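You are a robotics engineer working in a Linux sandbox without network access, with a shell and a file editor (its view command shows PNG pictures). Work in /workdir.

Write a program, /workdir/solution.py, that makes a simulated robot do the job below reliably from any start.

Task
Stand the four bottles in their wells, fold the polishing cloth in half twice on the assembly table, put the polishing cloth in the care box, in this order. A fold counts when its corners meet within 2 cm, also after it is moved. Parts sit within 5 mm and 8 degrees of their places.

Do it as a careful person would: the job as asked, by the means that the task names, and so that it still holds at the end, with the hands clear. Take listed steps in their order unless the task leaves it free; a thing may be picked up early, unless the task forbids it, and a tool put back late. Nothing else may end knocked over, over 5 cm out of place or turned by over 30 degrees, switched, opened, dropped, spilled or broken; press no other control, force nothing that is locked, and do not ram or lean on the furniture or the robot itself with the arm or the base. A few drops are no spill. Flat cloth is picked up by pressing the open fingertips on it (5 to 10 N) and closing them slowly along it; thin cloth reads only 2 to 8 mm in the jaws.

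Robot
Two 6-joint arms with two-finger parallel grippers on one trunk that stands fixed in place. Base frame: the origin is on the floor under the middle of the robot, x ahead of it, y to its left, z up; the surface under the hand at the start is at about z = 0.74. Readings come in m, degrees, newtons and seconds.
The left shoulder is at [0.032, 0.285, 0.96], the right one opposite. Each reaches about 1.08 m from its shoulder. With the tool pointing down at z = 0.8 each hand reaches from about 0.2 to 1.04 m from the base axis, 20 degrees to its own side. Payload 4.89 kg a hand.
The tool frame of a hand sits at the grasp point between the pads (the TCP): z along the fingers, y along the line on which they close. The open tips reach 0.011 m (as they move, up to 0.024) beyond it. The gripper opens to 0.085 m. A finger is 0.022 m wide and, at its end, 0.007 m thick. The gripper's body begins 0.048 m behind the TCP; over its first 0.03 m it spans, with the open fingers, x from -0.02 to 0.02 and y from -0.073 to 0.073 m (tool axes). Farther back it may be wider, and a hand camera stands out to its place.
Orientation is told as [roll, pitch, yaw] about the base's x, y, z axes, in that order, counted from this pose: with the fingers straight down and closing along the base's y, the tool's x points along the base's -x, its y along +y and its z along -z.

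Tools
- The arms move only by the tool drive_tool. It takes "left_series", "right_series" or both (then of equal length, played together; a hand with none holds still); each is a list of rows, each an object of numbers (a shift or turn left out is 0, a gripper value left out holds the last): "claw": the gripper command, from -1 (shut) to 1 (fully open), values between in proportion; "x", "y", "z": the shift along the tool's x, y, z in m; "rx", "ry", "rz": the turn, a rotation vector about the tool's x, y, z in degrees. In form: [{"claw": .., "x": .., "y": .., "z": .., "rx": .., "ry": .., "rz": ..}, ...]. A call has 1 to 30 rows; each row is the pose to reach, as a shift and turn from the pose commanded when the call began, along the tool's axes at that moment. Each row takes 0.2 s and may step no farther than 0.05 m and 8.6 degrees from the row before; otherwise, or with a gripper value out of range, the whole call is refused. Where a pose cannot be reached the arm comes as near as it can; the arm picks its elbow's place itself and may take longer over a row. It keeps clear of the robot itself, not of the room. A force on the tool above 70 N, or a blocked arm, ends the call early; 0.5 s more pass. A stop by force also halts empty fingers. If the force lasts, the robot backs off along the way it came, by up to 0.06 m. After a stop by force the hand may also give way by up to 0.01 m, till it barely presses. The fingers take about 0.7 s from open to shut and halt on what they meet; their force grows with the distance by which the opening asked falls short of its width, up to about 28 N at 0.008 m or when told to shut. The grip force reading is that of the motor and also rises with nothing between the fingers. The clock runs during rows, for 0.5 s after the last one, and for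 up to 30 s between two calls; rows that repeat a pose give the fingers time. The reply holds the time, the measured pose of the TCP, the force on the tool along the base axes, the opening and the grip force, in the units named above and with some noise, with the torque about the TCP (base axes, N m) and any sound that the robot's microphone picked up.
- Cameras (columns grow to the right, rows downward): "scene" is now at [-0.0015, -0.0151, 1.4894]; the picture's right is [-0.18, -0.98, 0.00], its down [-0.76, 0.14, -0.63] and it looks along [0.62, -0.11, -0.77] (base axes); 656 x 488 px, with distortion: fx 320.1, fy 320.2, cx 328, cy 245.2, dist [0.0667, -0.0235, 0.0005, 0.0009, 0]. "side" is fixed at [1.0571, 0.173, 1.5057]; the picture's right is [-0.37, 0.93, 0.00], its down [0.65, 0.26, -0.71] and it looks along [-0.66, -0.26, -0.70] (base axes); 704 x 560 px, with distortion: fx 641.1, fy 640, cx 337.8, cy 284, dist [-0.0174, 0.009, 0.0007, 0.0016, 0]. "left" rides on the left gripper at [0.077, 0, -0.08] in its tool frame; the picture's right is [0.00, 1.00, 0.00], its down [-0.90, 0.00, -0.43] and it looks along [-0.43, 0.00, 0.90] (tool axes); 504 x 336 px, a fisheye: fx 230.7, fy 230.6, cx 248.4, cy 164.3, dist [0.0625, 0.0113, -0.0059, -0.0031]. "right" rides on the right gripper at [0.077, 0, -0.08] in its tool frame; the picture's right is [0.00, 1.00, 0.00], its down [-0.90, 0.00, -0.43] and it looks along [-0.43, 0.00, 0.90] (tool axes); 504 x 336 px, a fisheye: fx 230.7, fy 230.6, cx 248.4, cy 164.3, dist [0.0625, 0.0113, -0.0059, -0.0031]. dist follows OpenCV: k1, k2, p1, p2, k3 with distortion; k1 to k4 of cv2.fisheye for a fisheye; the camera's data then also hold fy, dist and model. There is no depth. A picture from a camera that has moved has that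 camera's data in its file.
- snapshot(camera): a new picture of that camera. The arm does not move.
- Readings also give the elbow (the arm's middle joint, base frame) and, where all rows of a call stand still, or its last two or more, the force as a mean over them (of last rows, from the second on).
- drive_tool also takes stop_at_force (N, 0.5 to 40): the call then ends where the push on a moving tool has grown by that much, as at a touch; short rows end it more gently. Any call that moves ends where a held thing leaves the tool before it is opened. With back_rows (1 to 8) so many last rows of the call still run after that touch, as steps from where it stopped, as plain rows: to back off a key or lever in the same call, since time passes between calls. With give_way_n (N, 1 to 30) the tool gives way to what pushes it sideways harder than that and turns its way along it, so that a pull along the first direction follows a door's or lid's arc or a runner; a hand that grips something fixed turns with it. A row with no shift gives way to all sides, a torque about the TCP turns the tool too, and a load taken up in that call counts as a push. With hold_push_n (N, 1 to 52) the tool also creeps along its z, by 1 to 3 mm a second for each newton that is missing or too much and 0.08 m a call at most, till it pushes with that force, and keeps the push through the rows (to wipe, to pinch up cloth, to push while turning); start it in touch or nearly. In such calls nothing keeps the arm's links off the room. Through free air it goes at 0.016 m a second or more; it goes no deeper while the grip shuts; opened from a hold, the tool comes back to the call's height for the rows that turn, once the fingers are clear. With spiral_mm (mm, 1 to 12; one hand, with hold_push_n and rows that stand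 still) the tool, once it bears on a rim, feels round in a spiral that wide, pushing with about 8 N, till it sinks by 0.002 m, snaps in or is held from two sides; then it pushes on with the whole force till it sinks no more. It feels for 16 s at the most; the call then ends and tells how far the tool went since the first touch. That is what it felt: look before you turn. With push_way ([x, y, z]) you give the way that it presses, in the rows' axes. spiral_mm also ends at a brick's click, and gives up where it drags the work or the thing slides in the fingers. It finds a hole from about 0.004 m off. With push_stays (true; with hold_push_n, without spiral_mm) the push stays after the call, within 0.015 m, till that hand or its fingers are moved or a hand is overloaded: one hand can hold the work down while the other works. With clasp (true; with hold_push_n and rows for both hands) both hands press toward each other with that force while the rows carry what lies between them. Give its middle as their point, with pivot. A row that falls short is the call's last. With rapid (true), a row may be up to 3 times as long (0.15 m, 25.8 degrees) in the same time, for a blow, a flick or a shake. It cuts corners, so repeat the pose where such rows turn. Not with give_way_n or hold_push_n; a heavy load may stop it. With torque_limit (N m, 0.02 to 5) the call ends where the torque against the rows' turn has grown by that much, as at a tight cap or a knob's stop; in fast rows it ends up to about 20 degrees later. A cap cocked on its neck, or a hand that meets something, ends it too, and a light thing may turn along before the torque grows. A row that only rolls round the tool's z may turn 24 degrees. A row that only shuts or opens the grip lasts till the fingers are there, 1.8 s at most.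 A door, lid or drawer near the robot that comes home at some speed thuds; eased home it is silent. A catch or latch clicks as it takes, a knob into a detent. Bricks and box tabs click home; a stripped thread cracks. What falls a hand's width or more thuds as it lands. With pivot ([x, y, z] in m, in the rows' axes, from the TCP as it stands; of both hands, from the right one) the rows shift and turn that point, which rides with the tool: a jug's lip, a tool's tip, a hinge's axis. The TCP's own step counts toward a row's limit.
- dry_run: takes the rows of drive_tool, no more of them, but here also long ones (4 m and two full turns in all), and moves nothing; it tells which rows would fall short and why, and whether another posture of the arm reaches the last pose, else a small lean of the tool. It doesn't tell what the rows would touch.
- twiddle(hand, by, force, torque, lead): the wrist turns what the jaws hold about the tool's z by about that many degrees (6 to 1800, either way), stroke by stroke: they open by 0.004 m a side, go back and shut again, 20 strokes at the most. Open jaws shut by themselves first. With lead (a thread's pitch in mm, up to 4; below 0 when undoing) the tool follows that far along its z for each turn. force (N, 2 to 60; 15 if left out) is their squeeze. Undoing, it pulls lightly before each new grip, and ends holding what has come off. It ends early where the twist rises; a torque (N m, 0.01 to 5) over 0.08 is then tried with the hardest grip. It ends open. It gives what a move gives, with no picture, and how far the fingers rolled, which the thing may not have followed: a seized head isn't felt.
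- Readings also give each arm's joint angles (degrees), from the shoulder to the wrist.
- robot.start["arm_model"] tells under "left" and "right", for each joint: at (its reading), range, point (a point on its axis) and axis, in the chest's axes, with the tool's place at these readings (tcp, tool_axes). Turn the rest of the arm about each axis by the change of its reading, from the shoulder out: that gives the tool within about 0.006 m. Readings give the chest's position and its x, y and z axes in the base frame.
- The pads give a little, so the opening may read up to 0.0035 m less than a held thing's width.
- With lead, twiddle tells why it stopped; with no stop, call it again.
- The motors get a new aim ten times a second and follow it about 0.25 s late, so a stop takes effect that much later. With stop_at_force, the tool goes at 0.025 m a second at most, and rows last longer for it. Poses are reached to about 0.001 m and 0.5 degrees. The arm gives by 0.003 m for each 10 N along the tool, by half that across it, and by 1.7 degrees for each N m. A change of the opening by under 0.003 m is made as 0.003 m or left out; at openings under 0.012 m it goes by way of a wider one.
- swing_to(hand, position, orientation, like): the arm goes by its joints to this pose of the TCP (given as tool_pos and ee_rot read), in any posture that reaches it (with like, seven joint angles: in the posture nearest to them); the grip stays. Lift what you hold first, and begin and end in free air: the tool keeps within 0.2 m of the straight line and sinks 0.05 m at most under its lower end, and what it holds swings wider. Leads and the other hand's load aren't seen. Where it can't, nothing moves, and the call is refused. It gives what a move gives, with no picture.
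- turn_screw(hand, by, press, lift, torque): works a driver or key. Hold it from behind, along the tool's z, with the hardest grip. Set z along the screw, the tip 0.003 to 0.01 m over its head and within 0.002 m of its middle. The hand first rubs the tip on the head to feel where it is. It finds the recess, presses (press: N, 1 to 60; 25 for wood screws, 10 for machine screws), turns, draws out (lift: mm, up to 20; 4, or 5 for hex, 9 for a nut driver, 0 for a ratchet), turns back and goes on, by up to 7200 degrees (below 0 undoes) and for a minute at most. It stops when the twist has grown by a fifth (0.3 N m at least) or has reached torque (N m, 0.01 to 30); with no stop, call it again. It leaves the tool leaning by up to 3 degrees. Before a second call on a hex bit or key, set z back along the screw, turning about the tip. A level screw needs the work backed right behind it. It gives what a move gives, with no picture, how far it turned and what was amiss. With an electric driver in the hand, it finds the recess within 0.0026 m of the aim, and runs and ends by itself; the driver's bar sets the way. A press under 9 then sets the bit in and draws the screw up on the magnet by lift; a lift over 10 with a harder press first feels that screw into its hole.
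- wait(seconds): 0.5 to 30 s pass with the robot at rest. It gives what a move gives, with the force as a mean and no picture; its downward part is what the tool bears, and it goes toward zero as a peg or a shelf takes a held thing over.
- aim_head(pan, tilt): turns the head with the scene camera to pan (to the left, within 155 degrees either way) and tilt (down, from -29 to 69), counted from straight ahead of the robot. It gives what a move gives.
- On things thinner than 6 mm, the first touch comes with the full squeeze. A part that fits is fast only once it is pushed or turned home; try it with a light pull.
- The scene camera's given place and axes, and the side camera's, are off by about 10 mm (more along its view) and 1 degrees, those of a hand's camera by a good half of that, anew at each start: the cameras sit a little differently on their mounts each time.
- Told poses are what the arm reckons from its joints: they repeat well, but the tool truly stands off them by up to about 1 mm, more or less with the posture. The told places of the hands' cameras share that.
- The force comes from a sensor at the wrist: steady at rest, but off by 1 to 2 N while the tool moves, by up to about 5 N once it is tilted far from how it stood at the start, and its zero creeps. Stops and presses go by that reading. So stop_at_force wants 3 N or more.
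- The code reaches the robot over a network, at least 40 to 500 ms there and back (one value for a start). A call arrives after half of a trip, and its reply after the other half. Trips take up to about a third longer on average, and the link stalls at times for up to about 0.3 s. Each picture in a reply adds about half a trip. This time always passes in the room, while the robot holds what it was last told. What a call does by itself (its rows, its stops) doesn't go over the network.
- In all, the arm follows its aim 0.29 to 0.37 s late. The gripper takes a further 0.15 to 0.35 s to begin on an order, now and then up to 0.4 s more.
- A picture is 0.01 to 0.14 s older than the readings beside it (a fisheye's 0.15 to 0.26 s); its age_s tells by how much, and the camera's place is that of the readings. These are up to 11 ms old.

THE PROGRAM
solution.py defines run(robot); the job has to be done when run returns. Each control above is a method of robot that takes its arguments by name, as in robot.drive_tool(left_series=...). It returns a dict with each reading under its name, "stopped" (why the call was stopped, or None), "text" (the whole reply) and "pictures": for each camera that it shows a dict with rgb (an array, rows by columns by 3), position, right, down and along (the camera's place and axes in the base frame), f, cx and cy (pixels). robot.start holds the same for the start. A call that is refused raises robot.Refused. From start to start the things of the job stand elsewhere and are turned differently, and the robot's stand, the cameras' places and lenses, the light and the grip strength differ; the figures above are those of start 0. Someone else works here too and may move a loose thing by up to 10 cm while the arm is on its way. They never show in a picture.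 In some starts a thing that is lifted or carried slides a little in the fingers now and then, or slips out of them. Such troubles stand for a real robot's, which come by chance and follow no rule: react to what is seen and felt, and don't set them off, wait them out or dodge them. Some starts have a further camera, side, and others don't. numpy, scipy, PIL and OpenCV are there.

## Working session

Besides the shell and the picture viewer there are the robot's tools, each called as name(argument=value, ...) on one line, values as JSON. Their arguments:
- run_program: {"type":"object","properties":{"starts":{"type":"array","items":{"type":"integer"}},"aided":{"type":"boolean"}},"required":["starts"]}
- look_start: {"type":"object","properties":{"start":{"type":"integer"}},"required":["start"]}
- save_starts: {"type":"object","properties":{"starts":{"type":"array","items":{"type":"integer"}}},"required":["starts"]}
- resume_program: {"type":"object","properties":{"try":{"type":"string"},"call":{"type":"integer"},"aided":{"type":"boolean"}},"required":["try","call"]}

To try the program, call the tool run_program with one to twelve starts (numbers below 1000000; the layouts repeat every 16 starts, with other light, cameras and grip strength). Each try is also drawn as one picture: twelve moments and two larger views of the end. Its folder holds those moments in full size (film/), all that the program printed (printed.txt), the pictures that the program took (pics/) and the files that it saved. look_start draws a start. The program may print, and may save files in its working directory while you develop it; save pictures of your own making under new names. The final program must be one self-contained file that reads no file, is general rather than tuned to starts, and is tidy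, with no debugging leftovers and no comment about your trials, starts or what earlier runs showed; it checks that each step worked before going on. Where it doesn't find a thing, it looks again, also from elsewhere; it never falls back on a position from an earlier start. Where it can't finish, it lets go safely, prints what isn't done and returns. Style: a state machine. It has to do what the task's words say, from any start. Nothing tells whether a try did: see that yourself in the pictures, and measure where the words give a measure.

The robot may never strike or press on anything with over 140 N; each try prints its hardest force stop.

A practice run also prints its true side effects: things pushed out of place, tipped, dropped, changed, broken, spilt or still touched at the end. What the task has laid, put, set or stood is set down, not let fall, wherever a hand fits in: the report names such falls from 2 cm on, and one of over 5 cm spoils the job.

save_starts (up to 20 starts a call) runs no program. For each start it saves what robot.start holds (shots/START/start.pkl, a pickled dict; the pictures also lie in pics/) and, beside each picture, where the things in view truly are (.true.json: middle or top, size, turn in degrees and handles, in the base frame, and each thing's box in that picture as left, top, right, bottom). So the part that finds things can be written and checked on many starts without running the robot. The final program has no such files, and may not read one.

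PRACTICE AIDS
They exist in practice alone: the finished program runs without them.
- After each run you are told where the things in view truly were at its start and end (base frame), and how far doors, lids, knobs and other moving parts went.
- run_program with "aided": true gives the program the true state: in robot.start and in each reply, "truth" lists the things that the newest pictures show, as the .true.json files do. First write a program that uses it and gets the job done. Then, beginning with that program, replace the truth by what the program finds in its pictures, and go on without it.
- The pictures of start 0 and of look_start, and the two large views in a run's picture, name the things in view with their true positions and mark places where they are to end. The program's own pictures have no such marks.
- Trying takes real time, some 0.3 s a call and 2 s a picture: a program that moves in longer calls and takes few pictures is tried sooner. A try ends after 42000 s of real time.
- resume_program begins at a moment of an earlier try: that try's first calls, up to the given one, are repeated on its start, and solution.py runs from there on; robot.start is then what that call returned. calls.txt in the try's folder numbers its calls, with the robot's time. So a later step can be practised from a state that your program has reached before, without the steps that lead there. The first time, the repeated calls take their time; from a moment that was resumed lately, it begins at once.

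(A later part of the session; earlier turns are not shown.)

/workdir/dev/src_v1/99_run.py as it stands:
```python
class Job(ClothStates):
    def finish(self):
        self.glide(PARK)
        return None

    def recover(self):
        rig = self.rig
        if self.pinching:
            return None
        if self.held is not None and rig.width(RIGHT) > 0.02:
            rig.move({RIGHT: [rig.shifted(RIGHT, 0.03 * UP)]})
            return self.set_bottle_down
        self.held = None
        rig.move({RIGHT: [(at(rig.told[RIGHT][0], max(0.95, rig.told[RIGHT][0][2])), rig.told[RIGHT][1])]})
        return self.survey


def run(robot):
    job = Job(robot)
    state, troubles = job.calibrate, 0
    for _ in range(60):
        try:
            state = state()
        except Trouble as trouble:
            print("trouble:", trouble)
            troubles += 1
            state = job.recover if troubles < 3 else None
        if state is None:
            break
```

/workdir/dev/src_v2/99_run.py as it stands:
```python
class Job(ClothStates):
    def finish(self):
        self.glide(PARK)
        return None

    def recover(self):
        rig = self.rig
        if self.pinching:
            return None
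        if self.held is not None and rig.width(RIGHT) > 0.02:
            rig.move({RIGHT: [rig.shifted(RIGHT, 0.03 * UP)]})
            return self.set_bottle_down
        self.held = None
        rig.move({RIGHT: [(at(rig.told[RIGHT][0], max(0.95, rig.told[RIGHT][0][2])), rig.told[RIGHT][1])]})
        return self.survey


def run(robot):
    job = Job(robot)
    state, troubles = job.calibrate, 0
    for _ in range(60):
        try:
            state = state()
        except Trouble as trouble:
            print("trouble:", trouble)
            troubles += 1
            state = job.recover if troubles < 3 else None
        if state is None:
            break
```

```bash
cd /workdir && cat src/80_job.py src/99_run.py
```

```text
# ---------------------------------------------------------------- the job

MOST_STEPS, MOST_TROUBLES = 110, 10
PARK = {LEFT: (np.array([0.42, 0.5, 1.05]), rpy()), RIGHT: (np.array([0.45, -0.4, 1.05]), rpy())}
FIRST_LOOKS = [{LEFT: (np.array([x, 0.2, 1.08]), rpy(0, pitch, 0)), RIGHT: (np.array([x, -0.25, 1.08]), rpy(0, pitch, 0))}
               for x, pitch in ((0.6, 20), (0.5, 10), (0.68, 30))]


class Handling:
    """What the states share: the robot, what is known of the room, and ways to look and to get about."""

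    def __init__(self, robot):
        self.rig, self.room = Rig(robot), Room()
        self.kind = self.grasp = self.held = None
        self.cloth_at = self.outline = self.corners = None
        self.folds, self.lower, self.pinching, self.stowed = 0, [], [], False
        self.overview, self.tries = [], collections.Counter()

    def travel(self, arm, goal, opening=None, pause=0):
        """Take the hand, and a bottle that it holds, over what is in the way to the goal."""
        rig = self.rig
        load = self.held if arm is RIGHT else None
        width = max(rig.width(arm), opening or 0.0)
        way = route(self.room, arm, rig.told[arm], goal, width, load)
        if way is None:
            middle = at(arm.base + 0.62 * unit((goal[0] - arm.base) * [1, 1, 0]), 1.02)
            middle = middle, arm.rolled(middle, -UP, arm.roll(*goal))
            first = route(self.room, arm, rig.told[arm], middle, width, load, gap=0.004)
            second = route(self.room, arm, middle, goal, width, load, gap=0.004)
            if first is None or second is None:
                raise Trouble(f"no free way for the {arm.name} hand")
            way = first + second
        rig.go({arm: [(*pose, None) for pose in way[:-1]] + [(*goal, opening)]}, pause=pause)

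    def glide(self, goals, opening=None):
        """Take empty hands high over the table to their goals, and let them come to rest."""
        rig = self.rig
        rig.go({arm: [(at(position, max(position[2], CRUISE)), frame, width)
                      for (position, frame), width in ((rig.told[arm], None), (goal, opening))] + [goal]
                for arm, goal in goals.items()}, pause=1)

    def look(self, arm, spot, height, pitch=22.0):
        """A shot from about this height over the spot, or from as near to there as the arm reaches."""
        frame = rpy(0, pitch, 0)
        self.glide({arm: within_reach(arm, at(spot, height) - frame @ CAMERA_AT, frame)}, OPEN)
        return self.rig.shot(arm)

    def find_bottles(self, shots, kinds):
        """Update these bottles from the shots; one that isn't seen is forgotten."""
        room = self.room
        for kind in kinds:
            room.bottles.pop(kind.name, None)
        for kind in kinds:
            bottle = find_bottle(shots, kind, room)
            if bottle is not None:
                room.bottles[kind.name] = bottle

    def look_over_table(self):
        """Look over the table from several places and find the box, the bottles and the cloth."""
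        room = self.room
        side = room.box.point(-0.116, 0.22, 0.0)
        shots = [self.look(RIGHT, side + shift, 1.1) for shift in ([-0.06, 0.04, 0], [0.2, 0.02, 0], [0.1, -0.17, 0])]
        self.locate_box(shots)
        room.map_cloth(shots)
        self.find_bottles(shots, KINDS)
        for shift in ([0.0, 0.3, 0], [0.3, 0.15, 0], [0.0, -0.35, 0], [-0.15, 0.0, 0]):
            missing = [kind for kind in KINDS if kind.name not in room.bottles]
            if missing:
                shots += [self.look(RIGHT, side + shift + offset, 1.08) for offset in ([0, 0, 0], [0.08, -0.08, 0])]
                self.find_bottles(shots[-3:], missing)
        room.map_table(shots + self.overview[1:])
        room.map_cloth(shots)

    def locate_box(self, shots):
        """Fit the box by its empty wells or, if they are not where they were, search for it anew."""
        room = self.room
        empty = [kind for kind in KINDS if not self.placed(kind)]
        bottles = [room.bottles[kind.name] for kind in KINDS if kind not in empty]
        box, share = refine_box(shots, room.box, empty, bottles) if empty else (room.box, 0.0)
        if share < 0.6:
            box = find_box(shots, bottles)
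            if box is None:
                raise Trouble("the care box is not seen")
            if empty:
                box = refine_box(shots, box, empty, bottles)[0]
            elif np.linalg.norm(box.origin - room.box.origin) < 0.012:
                box = room.box
        if not any(room.bottles):
            room.board = box
        room.box = box

    def placed(self, kind):
        return kind.name in self.room.bottles and self.room.box.holds(self.room.bottles[kind.name])

    def bottles_stand(self, shot):
        """Whether each bottle stands in its well, by the shot or, where that leaves a doubt, by a wider look."""
        room = self.room
        if not all(rate_bottle([Evidence(shot, kind, room.others(kind))], Bottle(kind, room.box.well(kind), UP)).match > 0.3
                   for kind in KINDS):
            self.look_over_table()
        return all(map(self.placed, KINDS))

    def check_hold(self):
        """See that the bottle is in the fingers and, if it has slid there, how it now sits."""
        rig, held = self.rig, self.held
        if abs(rig.width(RIGHT) - 2 * held.kind.radius + 0.001) > 0.0045:
            raise Trouble(f"the {held.kind.name} bottle is not held by its body")
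        found = find_held(rig.shot(RIGHT, in_tool_frame(rig.picture(RIGHT))), held)
        if found.match > 0.6 and (np.linalg.norm(found.foot - held.foot) > 0.005 or angle(found.axis, held.axis) > 3):
            self.held = found

    def let_go(self, opening, retreat):
        """Open the right hand, and leave the bottle where it now is."""
        rig = self.rig
        self.room.bottles[self.kind.name] = from_tool(self.held, rig.pose(RIGHT))
        rig.grip({RIGHT: opening})
        self.held = None
        rig.go({RIGHT: [rig.shifted(RIGHT, shift) for shift in retreat]}, pause=1)


class BottleStates(Handling):

    def calibrate(self):
        """Learn each hand camera's mount error and colour cast, and find the care box."""
        rig, room = self.rig, self.room
        for looks in FIRST_LOOKS:
            rig.go({arm: [(at(rig.told[arm][0], max(1.05, rig.told[arm][0][2])), rig.told[arm][1], OPEN), (*pose, OPEN)]
                    for arm, pose in looks.items()}, pause=2)
            pictures = {arm: rig.picture(arm) for arm in looks}
            for arm, picture in pictures.items():
                if rig.fix.get(arm) is None:
                    rig.fix[arm], rig.tint[arm] = calibrate_mount(picture), wood_tint(picture)
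            if all(fix is not None for fix in rig.fix.values()):
                self.overview = [rig.shot(arm, pictures[arm]) for arm in (RIGHT, LEFT)]
                room.box = room.board = find_box(self.overview)
                if room.box is not None:
                    room.map_table(self.overview)
                    rig.go({LEFT: [PARK[LEFT]]})
                    return self.survey
        raise Trouble("the care box or the robot's own fingers are not seen")

    def survey(self):
        """Find out where everything is."""
        self.look_over_table()
        return self.choose_bottle

    def choose_bottle(self):
        """Pick the bottle that is easiest to take next, standing ones first; after a miss, pick another way."""
        room = self.room
        left = [kind for kind in KINDS if not self.placed(kind)]
        if not left:
            return self.check_result if self.stowed else self.find_cloth
        choices = []
        for kind in left:
            if kind.name in room.bottles:
                ways, misses = grasps(room, room.bottles[kind.name]), max(0, self.tries[kind] - 1)
                for grasp in ways[2 * misses % max(len(ways), 1):][:6]:
                    direct = grasp.slant == 0 or grasp.slant < 90 and upright_place(room, grasp.held, grasp.pose)
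                    merit = grasp.merit + 0.02 * (grasp.slant == 0) + 0.03 * bool(direct) + 0.05 * kind.height
                    choices.append((merit - 0.02 * misses, kind, grasp))
                    if direct:
                        break
        if not choices:
            raise Trouble("no bottle that is left is seen within reach")
        _, self.kind, self.grasp = max(choices, key=lambda choice: choice[0])
        return self.take_bottle

    def take_bottle(self):
        """Look at the bottle from right over it, then grip and lift it."""
        rig, room, kind, grasp = self.rig, self.room, self.kind, self.grasp
        self.tries[kind] += 1
        bottle = room.bottles[kind.name]
        top = bottle.place(np.vstack([kind.body, kind.cap]))[:, 2].max()
        hover = at(grasp.pose[0], top + 0.05), grasp.pose[1]
        self.travel(RIGHT, hover, grasp.width, pause=3)
        shot = rig.shot(RIGHT)
        seen = settle_bottle([Evidence(shot, kind, room.others(kind))], bottle) if not 8 < bottle.tilt < 82 \
            else rate_bottle([Evidence(shot, kind, room.others(kind))], bottle)
        if seen.match < 0.5 or np.linalg.norm(seen.middle - bottle.middle) > 0.012 or self.others_moved(shot):
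            return self.survey
        room.bottles[kind.name] = seen
        frame = turn_onto(bottle.axis, seen.axis) @ grasp.pose[1]
        position = pose_for(grasp.held, frame, seen.foot)[0]
        rig.go({RIGHT: [(at(position, top + 0.035), frame)]})
        if rig.move({RIGHT: [(position, frame)]}, step=0.02, stop_at_force=5):
            raise Trouble(f"the hand met something at the {kind.name} bottle")
        rig.grip({RIGHT: 0.0})
        self.held, grasp.pose = grasp.held, (position, frame)
        rig.go({RIGHT: [rig.shifted(RIGHT, 0.035 * UP)]}, step=0.02, pause=1)
        self.check_hold()
        return self.insert_bottle if grasp.slant == 0 else self.set_bottle_down

    def others_moved(self, shot):
        """Whether a loose bottle that should show clearly in the shot is no longer there."""
        for other in self.room.others(self.kind):
            if not self.placed(other.kind) and np.linalg.norm(other.middle - shot.lens.place) < 0.3:
                evidence = Evidence(shot, other.kind, self.room.others(other.kind))
                shows = sample(evidence.known, shot.lens.project(other.place(other.kind.body))).mean()
                if shows > 0.8 and fit_bottle([evidence], other, np.eye(3)[:2], []).match < 0.2:
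                    return True
        return False

    def set_bottle_down(self):
        """Stand the held bottle on a free spot or, failing that, lay it where it can be taken better."""
        rig, room = self.rig, self.room
        goal = upright_place(room, self.held, rig.told[RIGHT]) if self.grasp.slant < 90 else None
        upright = goal is not None
        goal = goal or lying_place(room, self.held, rig.told[RIGHT])
        if goal is None:
            raise Trouble(f"no free place for the {self.kind.name} bottle")
        aim = from_tool(self.held, goal)
        self.travel(RIGHT, (goal[0] + 0.025 * UP, goal[1]), pause=1)
        self.check_hold()
        frame = turn_onto(goal[1] @ self.held.axis, aim.axis) @ goal[1]
        position = pose_for(self.held, frame, aim.foot)[0]
        rig.go({RIGHT: [(position + 0.012 * UP, frame)]}, step=0.02)
        rig.move({RIGHT: [(position - 0.006 * UP, frame)]}, step=0.004, stop_at_force=3)
        back = -0.05 * frame[:, 2]
        self.let_go(OPEN if upright else self.grasp.width, [back, back + 0.05 * UP])
        self.room.bottles[self.kind.name] = aim
        self.tries[self.kind] -= upright
        return self.choose_bottle

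    def insert_bottle(self):
        """Carry the held bottle over its well, look at both, and lower it in."""
        rig, room, kind = self.rig, self.room, self.kind
        frame = well_frame(room, self.held, rig.told[RIGHT])
        if frame is None:
            raise Trouble(f"no room for the hand at the {kind.name} well")
        peek = room.box.well(kind, BLOCK_TOP + 0.075) - 0.03 * frame[:, 0]
        while clearance(room, RIGHT, pose_for(self.held, frame, peek), rig.width(RIGHT), kind, self.held) < 0.012:
            peek = peek + 0.01 * UP
        self.travel(RIGHT, pose_for(self.held, frame, peek), pause=2)
        self.check_hold()
        shot = rig.shot(RIGHT)
        in_view = room.others(kind) + [from_tool(self.held, rig.pose(RIGHT))]
        empty = [k for k in KINDS if not self.placed(k)]
        box, share = refine_box([shot], room.box, empty, in_view)
        if share < 0.55:
            box = find_box([shot], in_view)
            if box is not None:
                box, share = refine_box([shot], box, empty, in_view)
            if share < 0.55:
                raise Trouble(f"the {kind.name} well is not seen")
        shift = box.well(kind) - room.box.well(kind)
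        for other in room.others(kind):
            if self.placed(other.kind):
                room.bottles[other.kind.name] = Bottle(other.kind, box.well(other.kind), UP)
        room.box = box
        if np.linalg.norm(shift) > 0.008:
            return self.insert_bottle
        well = refine_box([shot], box, [kind], in_view, spans=(1.5,))[0].well(kind)
        frame = turn_onto(frame @ self.held.axis, UP) @ frame
        rig.go({RIGHT: [pose_for(self.held, frame, at(well, z)) for z in (peek[2], BLOCK_TOP + 0.009)]}, pause=2)
        rig.trim(RIGHT)
        self.lower_into_well()
        top = BOX_FLOOR + kind.height
        self.let_go(2 * kind.radius + 0.009, [(max(top, BOX_FLOOR + 0.124) + 0.045 - rig.told[RIGHT][0][2]) * UP])
        return self.check_well

    def lower_into_well(self):
        """Go down till the bottle stands on the box's floor; where it meets the rim, feel on which side."""
        rig = self.rig
        idle = rig.force(RIGHT), rig.moment(RIGHT)
        for attempt in range(6):
            foot = from_tool(self.held, rig.pose(RIGHT)).foot
            rig.move({RIGHT: [rig.shifted(RIGHT, (BOX_FLOOR - 0.006 - foot[2]) * UP)]}, step=0.005, stop_at_force=5)
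            foot = from_tool(self.held, rig.pose(RIGHT)).foot
            if foot[2] < BOX_FLOOR + 0.005:
                return
            rig.move({RIGHT: [rig.shifted(RIGHT, -0.0025 * UP)]}, pause=2)
            force, moment = rig.force(RIGHT) - idle[0], rig.moment(RIGHT) - idle[1]
            lever = foot - rig.pose(RIGHT)[0]
            if force[2] > 2 and foot[2] < BLOCK_TOP - 0.012 and np.hypot(*force[:2]) < 0.3 * force[2]:
                return
            if foot[2] > BLOCK_TOP - 0.012 and force[2] > 2:
                away = unit(np.cross(moment - np.cross(lever, force), UP))
                rig.go({RIGHT: [rig.shifted(RIGHT, 0.006 * UP), rig.shifted(RIGHT, 0.006 * UP + 0.002 * away)]})
            else:
                rig.move({RIGHT: [rig.shifted(RIGHT, np.clip(force * [1, 1, 0] * 0.0002, -0.0015, 0.0015))]})
        raise Trouble(f"the {self.kind.name} bottle does not go into its well")

    def check_well(self):
        """See from above that the bottle stands in its well."""
        room, kind = self.room, self.kind
        evidence = [Evidence(self.rig.shot(RIGHT), kind, room.others(kind))]
        room.bottles[kind.name] = rate_bottle(evidence, Bottle(kind, room.box.well(kind), UP))
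        return self.choose_bottle if room.bottles[kind.name].match > 0.35 else self.survey
class Job(ClothStates):
    """The whole state machine. Each state does one step and gives the next state."""

    def recover(self):
        """Free the hands after a step went wrong, and look at things again."""
        self.free_hands()
        if self.room.box is None:
            return self.calibrate
        return self.find_cloth if all(map(self.placed, KINDS)) and not self.stowed else self.survey

    def free_hands(self):
        """Set down what is held, and take both hands up."""
        rig = self.rig
        rig.rest()
        if self.held is not None and rig.width(RIGHT) > 0.015:
            self.put_bottle_back()
        self.held = None
        if self.pinching:
            self.put_cloth_down()
        for arm in SIDES:
            position, frame = rig.told[arm]
            if position[2] < CRUISE:
                rig.move({arm: [(position + 0.06 * UP, frame), within_reach(arm, at(position, CRUISE + 0.06), frame)]})

    def put_bottle_back(self):
        """Return the held bottle to where it was taken or, if there is no way there, set it down where it is."""
        rig, (position, frame) = self.rig, self.grasp.pose
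        try:
            rig.go({RIGHT: [rig.shifted(RIGHT, 0.04 * UP)]})
            self.travel(RIGHT, (position + 0.04 * UP, frame))
        except Trouble:
            position, frame = at(rig.told[RIGHT][0], TABLE + 0.025), rig.told[RIGHT][1]
        if rig.width(RIGHT) > 0.015:
            rig.move({RIGHT: [(position - 0.004 * UP, frame)]}, step=0.005, stop_at_force=4)
            rig.grip({RIGHT: self.grasp.width})

    def put_cloth_down(self):
        """Lower the hands that still hold the cloth onto what lies beneath them, and open them."""
        rig, room = self.rig, self.room
        ways = {}
        for arm in self.pinching:
            position, frame = rig.told[arm]
            if rig.width(arm) > 0.0012 and position[2] > TABLE + 0.05:
                if room.box.outside(position) < 0.08 or not room.at(ndimage.minimum_filter(room.table, 33), position):
                    position = at(folding_place(room) + 0.09 * SIDES[arm], max(position[2], CRUISE))
                    rig.move({arm: [(at(rig.told[arm][0], position[2]), frame), (position, frame)]})
                ways[arm] = [(at(position, TABLE + 0.05), frame)]
        if ways:
            rig.move(ways, step=0.02)
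        rig.grip({arm: 0.04 for arm in self.pinching}, lift=0.004)
        self.pinching = []

    def finish(self):
        """Leave the hands empty and clear of the table, and tell what is not done."""
        self.free_hands()
        self.rig.move({arm: [(at(self.rig.told[arm][0], 1.05), self.rig.told[arm][1]), pose] for arm, pose in PARK.items()})
        undone = [f"the {kind.name} bottle is not in its well" for kind in KINDS if not self.placed(kind)]
        if not self.stowed:
            undone += ["the cloth is not folded twice"] * (self.folds < 2) + ["the cloth is not in the care box"]
        print("Not done: " + "; ".join(undone) if undone else "Done.")


def run(robot):
    job = Job(robot)
    state, steps, troubles = job.calibrate, 0, 0
    while state != job.finish and steps < MOST_STEPS and troubles < MOST_TROUBLES:
        steps += 1
        try:
            state = state()
        except (Trouble, robot.Refused, ValueError, cv2.error) as trouble:
            print(f"{state.__name__}: {trouble}")
            state, troubles = job.recover, troubles + 1
    job.finish()
```

```bash
cd /workdir && cat src/40_bottles.py
```

```text
# ---------------------------------------------------------------- finding bottles

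CAP_RADIUS, CAP_HEIGHT, SHOULDER = 0.012, 0.014, 0.010


class Kind:
    def __init__(self, name, colour, diameter, height):
        self.name, self.colour, self.radius, self.height = name, colour, diameter / 2, height
        r, neck = self.radius, height - CAP_HEIGHT
        profile = [(r - 0.001, 0.0), (r, 0.0015), (r, neck - SHOULDER),
                   (r - 0.25 * (r - CAP_RADIUS), neck - 0.55 * SHOULDER), (CAP_RADIUS, neck)]
        self.body = np.vstack([drum(radius, (z, z), count=28)[:28] for radius, z in profile])
        self.cap = drum(CAP_RADIUS, (neck, height), count=20)


KINDS = [Kind("cleaner", "white", 0.0502, 0.124), Kind("sealer", "teal", 0.0412, 0.109),
         Kind("polish", "orange", 0.0342, 0.094), Kind("filler", "grey", 0.0282, 0.082)]


class Bottle:
    """A bottle's pose: the middle of its foot, and its axis from there toward the cap."""

    def __init__(self, kind, foot, axis, match=0.0):
        self.kind, self.foot, self.axis, self.match = kind, np.array(foot, float), unit(axis), match

    def along(self, distance):
        return self.foot + self.axis * distance

    @property
    def middle(self):
        return self.along(self.kind.height / 2)

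    @property
    def tilt(self):
        return angle(self.axis, UP)

    def place(self, points):
        return self.foot + points @ frame_about(self.axis).T

    def moved(self, rotation, shift):
        return Bottle(self.kind, rotation @ self.foot + shift, rotation @ self.axis, self.match)

    def distance(self, points):
        """Signed distance from the bottle's surface."""
        offset = points - self.foot
        z = offset @ self.axis
        r = np.linalg.norm(offset - z[..., None] * self.axis, axis=-1)
        neck, top = self.kind.height - CAP_HEIGHT, self.kind.height
        return np.minimum(corner_distance(r - self.kind.radius, np.abs(z - neck / 2) - neck / 2),
                          corner_distance(r - CAP_RADIUS, np.abs(z - top / 2) - top / 2))


def corner_distance(*beyond):
    beyond = np.stack(beyond, -1)
    return np.linalg.norm(np.maximum(beyond, 0), axis=-1) + np.minimum(beyond.max(-1), 0)


def silhouette_mask(lens, bottles, grow=2):
    mask = np.zeros(lens.size[::-1], np.uint8)
    for bottle in bottles:
        for part in (bottle.kind.body, bottle.kind.cap):
            uv = np.clip(lens.project(bottle.place(part)), -2000, 2000)
            cv2.fillConvexPoly(mask, cv2.convexHull(np.round(uv).astype(np.int32)), 1)
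    return cv2.dilate(mask, np.ones((2 * grow + 1,) * 2, np.uint8)) > 0


class Evidence:
    """What each pixel of a shot says for (+) or against (-) its being the body or the cap of a kind."""

    def __init__(self, shot, kind, others=()):
        own, black, green = shot.colour(kind.colour), shot.colour("black"), shot.colour("green")
        self.lens, self.rgb = shot.lens, shot.rgb
        self.known = shot.known * ~silhouette_mask(shot.lens, others)
        self.own = own * self.known
        self.body = (2 * own - 1 + (1 - own) * (1.0 * black + 0.7 * green)) * self.known
        self.cap = (2 * black - 1 + (1 - black) * green) * self.known


class Patch:
    """An undistorted cut-out of the evidence, in which sums over outlines are quick to take."""

    def __init__(self, evidence, target, radius):
        self.place = evidence.lens.place
        self.axes = frame_about(target - self.place)
        half = min(radius / np.linalg.norm(target - self.place), 1.5)
        self.half = int(min(1.3 * evidence.lens.focal[0] * half, 200))
        self.focal = self.half / half
        v, u = (np.indices((2 * self.half + 1,) * 2) - self.half) / self.focal
        uv = evidence.lens.project(self.place + np.stack([u, v, np.ones_like(u)], -1) @ self.axes.T)
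        layers = sample(np.dstack([evidence.body, evidence.cap, evidence.known, evidence.own]), uv)
        self.sums = (np.cumsum(layers, axis=1) - layers / 2).astype(np.float32)
        self.pixel = (evidence.lens.focal[0] / self.focal) ** 2

    def outline(self, points):
        c = (points - self.place) @ self.axes
        uv = c[:, :2] / np.maximum(c[:, 2:], 0.01) * self.focal + self.half
        return cv2.convexHull(uv.astype(np.float32))[:, 0]

    def within(self, outline):
        """The sums of the four layers over a convex outline, by Green's theorem."""
        if outline is None or len(outline) < 3:
            return np.zeros(4)
        ring = np.vstack([outline, outline[:1]])
        run = np.r_[0, np.cumsum(np.hypot(*np.diff(ring, axis=0).T))]
        marks = np.linspace(0, run[-1], 241)
        u, v = np.interp(marks, run, ring[:, 0]), np.interp(marks, run, ring[:, 1])
        mid = np.stack([u[1:] + u[:-1], v[1:] + v[:-1]], -1)[None].astype(np.float32) / 2
        values = cv2.remap(self.sums, mid, None, cv2.INTER_LINEAR, borderMode=cv2.BORDER_REPLICATE)[0]
        sense = np.sign(u[:-1] @ np.diff(v) - v[:-1] @ np.diff(u))
        return sense * self.pixel * (np.diff(v) @ values)

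    def score(self, bottle):
        """The evidence for this pose, and the number of seen pixels that it covers."""
        body, cap = self.outline(bottle.place(bottle.kind.body)), self.outline(bottle.place(bottle.kind.cap))
        both = cv2.intersectConvexConvex(body, cap)[1]
        b, c, o = self.within(body), self.within(cap), self.within(None if both is None else both[:, 0])
        cap_in_front = (self.place - bottle.along(bottle.kind.height - CAP_HEIGHT)) @ bottle.axis > 0
        return b[0] + c[1] - o[0 if cap_in_front else 1], b[2] + c[2] - o[2]

    def spill(self, bottle):
        """The bottle's own colour in a band around its body, and the seen size of that band."""
        centre = np.array([0, 0, bottle.kind.height / 2])
        wide = centre + (bottle.kind.body - centre) * [1.45, 1.45, 1.15]
        sums = self.within(self.outline(bottle.place(wide))) - self.within(self.outline(bottle.place(bottle.kind.body)))
        return sums[3], sums[2]


def climb(gain, steps, smallest):
    """Maximise gain by a pattern search from zero, with these first steps."""
    x, steps = np.zeros(len(steps)), np.array(steps, float)
    best, scale = gain(x), 1.0
    for _ in range(120):
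        before = x.copy()
        for i in range(len(x)):
            for sign in (1, -1):
                trial = x.copy()
                trial[i] += sign * scale * steps[i]
                value = gain(trial)
                if value > best:
                    x, best = trial, value
                    break
        if np.array_equal(x, before):
            scale /= 2
            if scale < smallest:
                break
            continue
        while (value := gain(2 * x - before)) > best:
            before, x, best = x, 2 * x - before, value
    return x


def varied(guess, shifts, turns, x):
    """The guess, shifted along the shifts and turned about the turns by the amounts x."""
    shifts, turns = np.reshape(shifts, (-1, 3)), np.reshape(turns, (-1, 3))
    axis = unit(guess.axis + np.cross(x[len(shifts):] @ turns, guess.axis))
    return Bottle(guess.kind, guess.middle + x[:len(shifts)] @ shifts - axis * guess.kind.height / 2, axis)


def rate_bottle(evidence, bottle, patches=None):
    """Set the bottle's match: near 1 where body and cap show as they should and nothing like them beside."""
    kind = bottle.kind
    patches = patches or [Patch(e, bottle.middle, kind.height / 2 + 0.03) for e in evidence]
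    score, seen = np.sum([patch.score(bottle) for patch in patches], 0)
    spill, band = np.sum([patch.spill(bottle) for patch in patches], 0)
    _, cap, cap_seen, _ = np.sum([patch.within(patch.outline(bottle.place(kind.cap))) for patch in patches], 0)
    whole = min(2 * kind.radius * kind.height * (e.lens.focal[0] / np.linalg.norm(bottle.middle - e.lens.place)) ** 2
                for e in evidence)
    bottle.match = (score / max(seen, 0.45 * whole) - max(0.0, spill / max(band, 1.0) - 0.2)
                    + 0.4 * min(0.0, (cap + 10) / (cap_seen + 20)))
    return bottle


def fit_bottle(evidence, guess, shifts, turns, smallest=0.2):
    """The pose near the guess that covers the most evidence, shifting and turning only as allowed."""
    patches = [Patch(e, guess.middle, guess.kind.height / 2 + 0.04) for e in evidence]

    def gain(x):
        bottle = varied(guess, shifts, turns, x)
        return sum(patch.score(bottle)[0] for patch in patches) - 1e4 * (x[:len(shifts)] ** 2).sum()

    x = climb(gain, [0.003] * len(shifts) + [0.06] * len(turns), smallest)
    return rate_bottle(evidence, varied(guess, shifts, turns, x), patches)


def contour(bottle, eye):
    """Points and normals, in the bottle's own axes, of the edges that an eye sees of it."""
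    kind, frame = bottle.kind, frame_about(bottle.axis)
    eye = (eye - bottle.foot) @ frame
    neck = kind.height - CAP_HEIGHT
    points, normals = [], []
    sides = [(kind.radius, z) for z in np.linspace(0.004, neck - SHOULDER - 0.003, 22)]
    for r, z in sides + [(CAP_RADIUS, neck + 0.004), (CAP_RADIUS, neck + 0.007), (CAP_RADIUS, neck + 0.01)]:
        if np.hypot(*eye[:2]) > 1.2 * r:
            for sign in (1, -1):
                out = heading(bearing(eye) + sign * math.degrees(math.acos(r / np.hypot(*eye[:2]))))
                points.append(r * out + z * UP)
                normals.append(out)
    for r, z, end in ((kind.radius - 0.0004, 0.0004, -1), (CAP_RADIUS - 0.0003, kind.height - 0.0003, 1),
                      (kind.radius, neck - SHOULDER, 0)):
        for a in range(0, 360, 10):
            out = heading(a)
            normal = unit(np.cross(np.cross(UP, out), r * out + z * UP - eye))
            normal *= np.sign(normal @ (out + end * UP))
            if normal @ out > 0 and (normal[2] * end > 0 if end else 0 < normal[2] < 0.35):
                points.append(r * out + z * UP)
                normals.append(normal)
    for a in range(-50, 51, 10):
        out = heading(bearing(eye) + a)
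        if eye[2] > neck - 0.01 and np.hypot(*eye[:2]) > 0.04:
            normal = unit(np.cross(np.cross(UP, out), CAP_RADIUS * out + neck * UP - eye))
            points.append(CAP_RADIUS * out + neck * UP)
            normals.append(-normal * np.sign(normal[2]))
    if not points:
        return np.zeros((0, 3)), np.zeros((0, 3))
    points, normals = np.array(points), np.array(normals)
    toward = (eye - points) / np.linalg.norm(eye - points, axis=1)[:, None]
    sight = points[:, None] + toward[:, None] * np.arange(0.004, 0.06, 0.004)[None, :, None]
    clear = Bottle(kind, np.zeros(3), UP).distance(sight).min(1) > -0.002
    return points[clear] @ frame.T, normals[clear] @ frame.T


def colour_edges(rgb, known, uv, normal, span):
    """Where, within span pixels along each normal, the colour changes most steeply, and how strongly."""
    offsets = np.arange(-span - 2, span + 2.01, 0.25)
    line = uv[:, None] + offsets[None, :, None] * normal[:, None]
    slope = np.linalg.norm(ndimage.gaussian_filter1d(sample(rgb, line), 3, axis=1, order=1), axis=2)
    slope = slope[:, 6:-6] * (1 - 0.3 * (offsets[6:-6] / span) ** 2)
    best, rows = slope.argmax(1), np.arange(len(uv))
    inner = np.clip(best, 1, slope.shape[1] - 2)
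    a, b, c = slope[rows, inner - 1], slope[rows, inner], slope[rows, inner + 1]
    fine = np.clip(0.5 * (a - c) / np.minimum(a - 2 * b + c, -1e-9), -1, 1)
    whole = (sample(known, line).min(1) > 0.9) & (best == inner)
    return offsets[inner + 6] + 0.25 * fine, np.where(whole, b, 0.0)


def edge_marks(view, bottle, span):
    """The bottle's contour points, the edges found near them, the weighted normals there, and which are seen."""
    points, normals = contour(bottle, view.lens.place)
    if not len(points):
        return points, np.zeros((0, 2)), np.zeros((0, 2)), np.zeros(0, bool)
    uv = view.lens.project(bottle.foot + points)
    out = view.lens.project(bottle.foot + points + 1e-4 * normals) - uv
    out /= np.maximum(np.linalg.norm(out, axis=1), 1e-9)[:, None]
    offset, strength = colour_edges(view.rgb, view.known, uv, out, span)
    rim = (np.abs(normals @ bottle.axis) > 0.3) & (sample(ndimage.minimum_filter(view.known, 9), uv) > 0.9)
    return points, uv + offset[:, None] * out, out * ramp(strength, 0.8, 3.0)[:, None], rim


def sharpen_bottle(views, guess, shifts, turns, spread=(0.004, 0.1)):
    """Move the guess, as allowed, till its contour lies on the edges in the pictures."""
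    spread = np.array([spread[0]] * len(shifts) + [spread[1]] * len(turns))
    x = np.zeros(len(spread))
    for span in (3.0, 2.0, 1.5):
        bottle = varied(guess, shifts, turns, x)
        marks = [edge_marks(view, bottle, span) for view in views]

        def misfit(y):
            now = varied(guess, shifts, turns, y)
            swing = turn_onto(bottle.axis, now.axis)
            return np.concatenate([((view.lens.project(now.foot + points @ swing.T) - edge) * out).sum(1)
                                   for view, (points, edge, out, _) in zip(views, marks)] + [y / spread])

        x = least_squares(misfit, x, loss="cauchy", f_scale=0.5, x_scale=spread, max_nfev=25).x
    return varied(guess, shifts, turns, x)


def rim_support(view, bottle):
    """The share of the bottle's seen rims that lie on edges, at the end where it is the lower."""
    points, edge, out, rim = edge_marks(view, bottle, 2.0)
    near = np.linalg.norm(view.lens.project(bottle.foot + points) - edge, axis=1) < 1.3
    on_edge, upper = near * np.linalg.norm(out, axis=1), points @ bottle.axis > bottle.kind.height / 2
    return min([on_edge[rim & end].mean() for end in (upper, ~upper) if (rim & end).sum() > 2], default=0.0)


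def find_held(view, guess):
    """A held bottle's pose in the tool frame: near the guess or, if it has slid, wherever its rims show."""
    shifts, turns = np.eye(3)[[0, 2]], np.eye(3)[[1]]
    held = sharpen_bottle([view], guess, shifts, turns, (0.0003, 0.003))
    held.match = rim_support(view, held)
    if held.match > 0.7:
        return held
    points, normals = contour(guess, view.lens.place)
    rim = np.abs(normals @ guess.axis) > 0.3
    weight = np.where(rim, 1.0, 0.4)
    soft = cv2.GaussianBlur(view.rgb, (0, 0), 1.0)
    tries = []
    for degrees in range(-40, 41, 2):
        swing = turn(turns[0], degrees)
        slides = np.array([swing @ (a * guess.axis + b * np.cross(turns[0], guess.axis))
                           for a in np.arange(-0.035, 0.0151, 0.001) for b in np.arange(-0.01, 0.0101, 0.002)])
        moved = (guess.foot + points) @ swing.T + slides[:, None]
        inner, outer = (view.lens.project(moved + side * normals @ swing.T) for side in (-0.0008, 0.0008))
        step = np.linalg.norm(sample(soft, outer) - sample(soft, inner), axis=2)
        seen = np.minimum(sample(view.known, outer), sample(view.known, inner))
        value = (seen * ramp(step, 4, 20) + 0.3 * (1 - seen)) @ weight / weight.sum()
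        value -= 0.002 * abs(degrees) + 2 * np.linalg.norm(slides, axis=1)
        tries.append((value.max(), guess.moved(swing, slides[value.argmax()])))
    for _, bottle in sorted(tries, key=lambda t: -t[0])[:3]:
        bottle = sharpen_bottle([view], bottle, shifts, turns, (0.001, 0.01))
        bottle.match = rim_support(view, bottle)
        if bottle.match > max(0.6, held.match + 0.15):
            held = bottle
    return held


def settle_bottle(evidence, guess):
    """Refine a resting bottle: upright, level or, where that fits clearly better, at a slant."""
    shifts = np.eye(3)[:2] if len(evidence) < 2 else np.eye(3)
    axis, turns = (UP, []) if guess.tilt < 45 else (unit(guess.axis * [1, 1, 0]), [UP])
    plain = Bottle(guess.kind, guess.middle - axis * guess.kind.height / 2, axis)
    plain = rate_bottle(evidence, sharpen_bottle(evidence, fit_bottle(evidence, plain, shifts, turns), shifts, turns))
    if len(evidence) < 2:
        return plain
    turns = frame_about(plain.axis).T[:2]
    start = plain if plain.match > 0.7 else fit_bottle(evidence, guess, shifts, turns)
    slanted = rate_bottle(evidence, sharpen_bottle(evidence, start, shifts, turns))
    return slanted if slanted.match > plain.match + 0.03 and angle(slanted.axis, plain.axis) > 4 else plain


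def find_bottle(shots, kind, room):
    """Search the shots for the bottle of this kind, standing or lying anywhere on the table."""
    evidence = [Evidence(shot, kind, room.others(kind)) for shot in shots]
    grid = Grid((0.65, -0.1), (0.5, 0.75), 0.006)
    floor = room.support(grid.points(TABLE))
    r, h = kind.radius, kind.height
    hint = sum(sample(e.own, e.lens.project(grid.points(z))) for e in evidence for z in (TABLE + r, TABLE + h / 2))
    hint = ndimage.maximum_filter(ndimage.uniform_filter(hint, 3), 7) > 0.5
    hint &= np.isfinite(floor) & (sum(np.linalg.norm(grid.points(TABLE) - e.lens.place, axis=-1) < 0.65
                                      for e in evidence) >= 2)
    if not hint.any():
        return None
    spots = grid.points(0.0)[hint] + floor[hint][:, None] * UP
    body = np.vstack([drum(0.8 * r, (0.004, h - 0.028), 0.02, 6), [[0, 0, 0.3 * h]]])
    cap = drum(0.006, (h - 0.009, h - 0.003), count=3)
    tries = []
    for axis in [UP] + [heading(a) for a in range(0, 360, 15)]:
        feet = spots if axis[2] else spots + r * UP - axis * h / 2
        frame, value = frame_about(axis), 0.0
        for e in evidence:
            value = value + sample(e.body, e.lens.project(feet[:, None] + body @ frame.T)).mean(1) \
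                + 0.4 * sample(e.cap, e.lens.project(feet[:, None] + cap @ frame.T)).mean(1)
        if not axis[2]:
            value = np.where(room.box.distance(feet + axis * h / 2) > 0.3 * r, value, -np.inf)
        tries += [(value[i], Bottle(kind, feet[i], axis)) for i in np.argsort(-value)[:40] if value[i] > 0]
    starts = []
    for _, bottle in sorted(tries, key=lambda t: -t[0]):
        alike = [b for b in starts if (b.tilt < 45) == (bottle.tilt < 45)]
        if len(alike) < 3 and all(np.linalg.norm(b.middle - bottle.middle) > 0.03 or angle(b.axis, bottle.axis) > 60
                                  for b in alike):
            starts.append(bottle)
    fits = [fit_bottle(evidence, b, np.eye(3)[:2], [UP] if b.tilt > 45 else [], 0.3) for b in starts]
    fits = [settle_bottle(evidence, b) for b in sorted(fits, key=lambda b: -b.match)[:2] if b.match > 0.2]
    return max((b for b in fits if b.match > 0.45 and room.can_rest(b)), key=lambda b: b.match, default=None)
```

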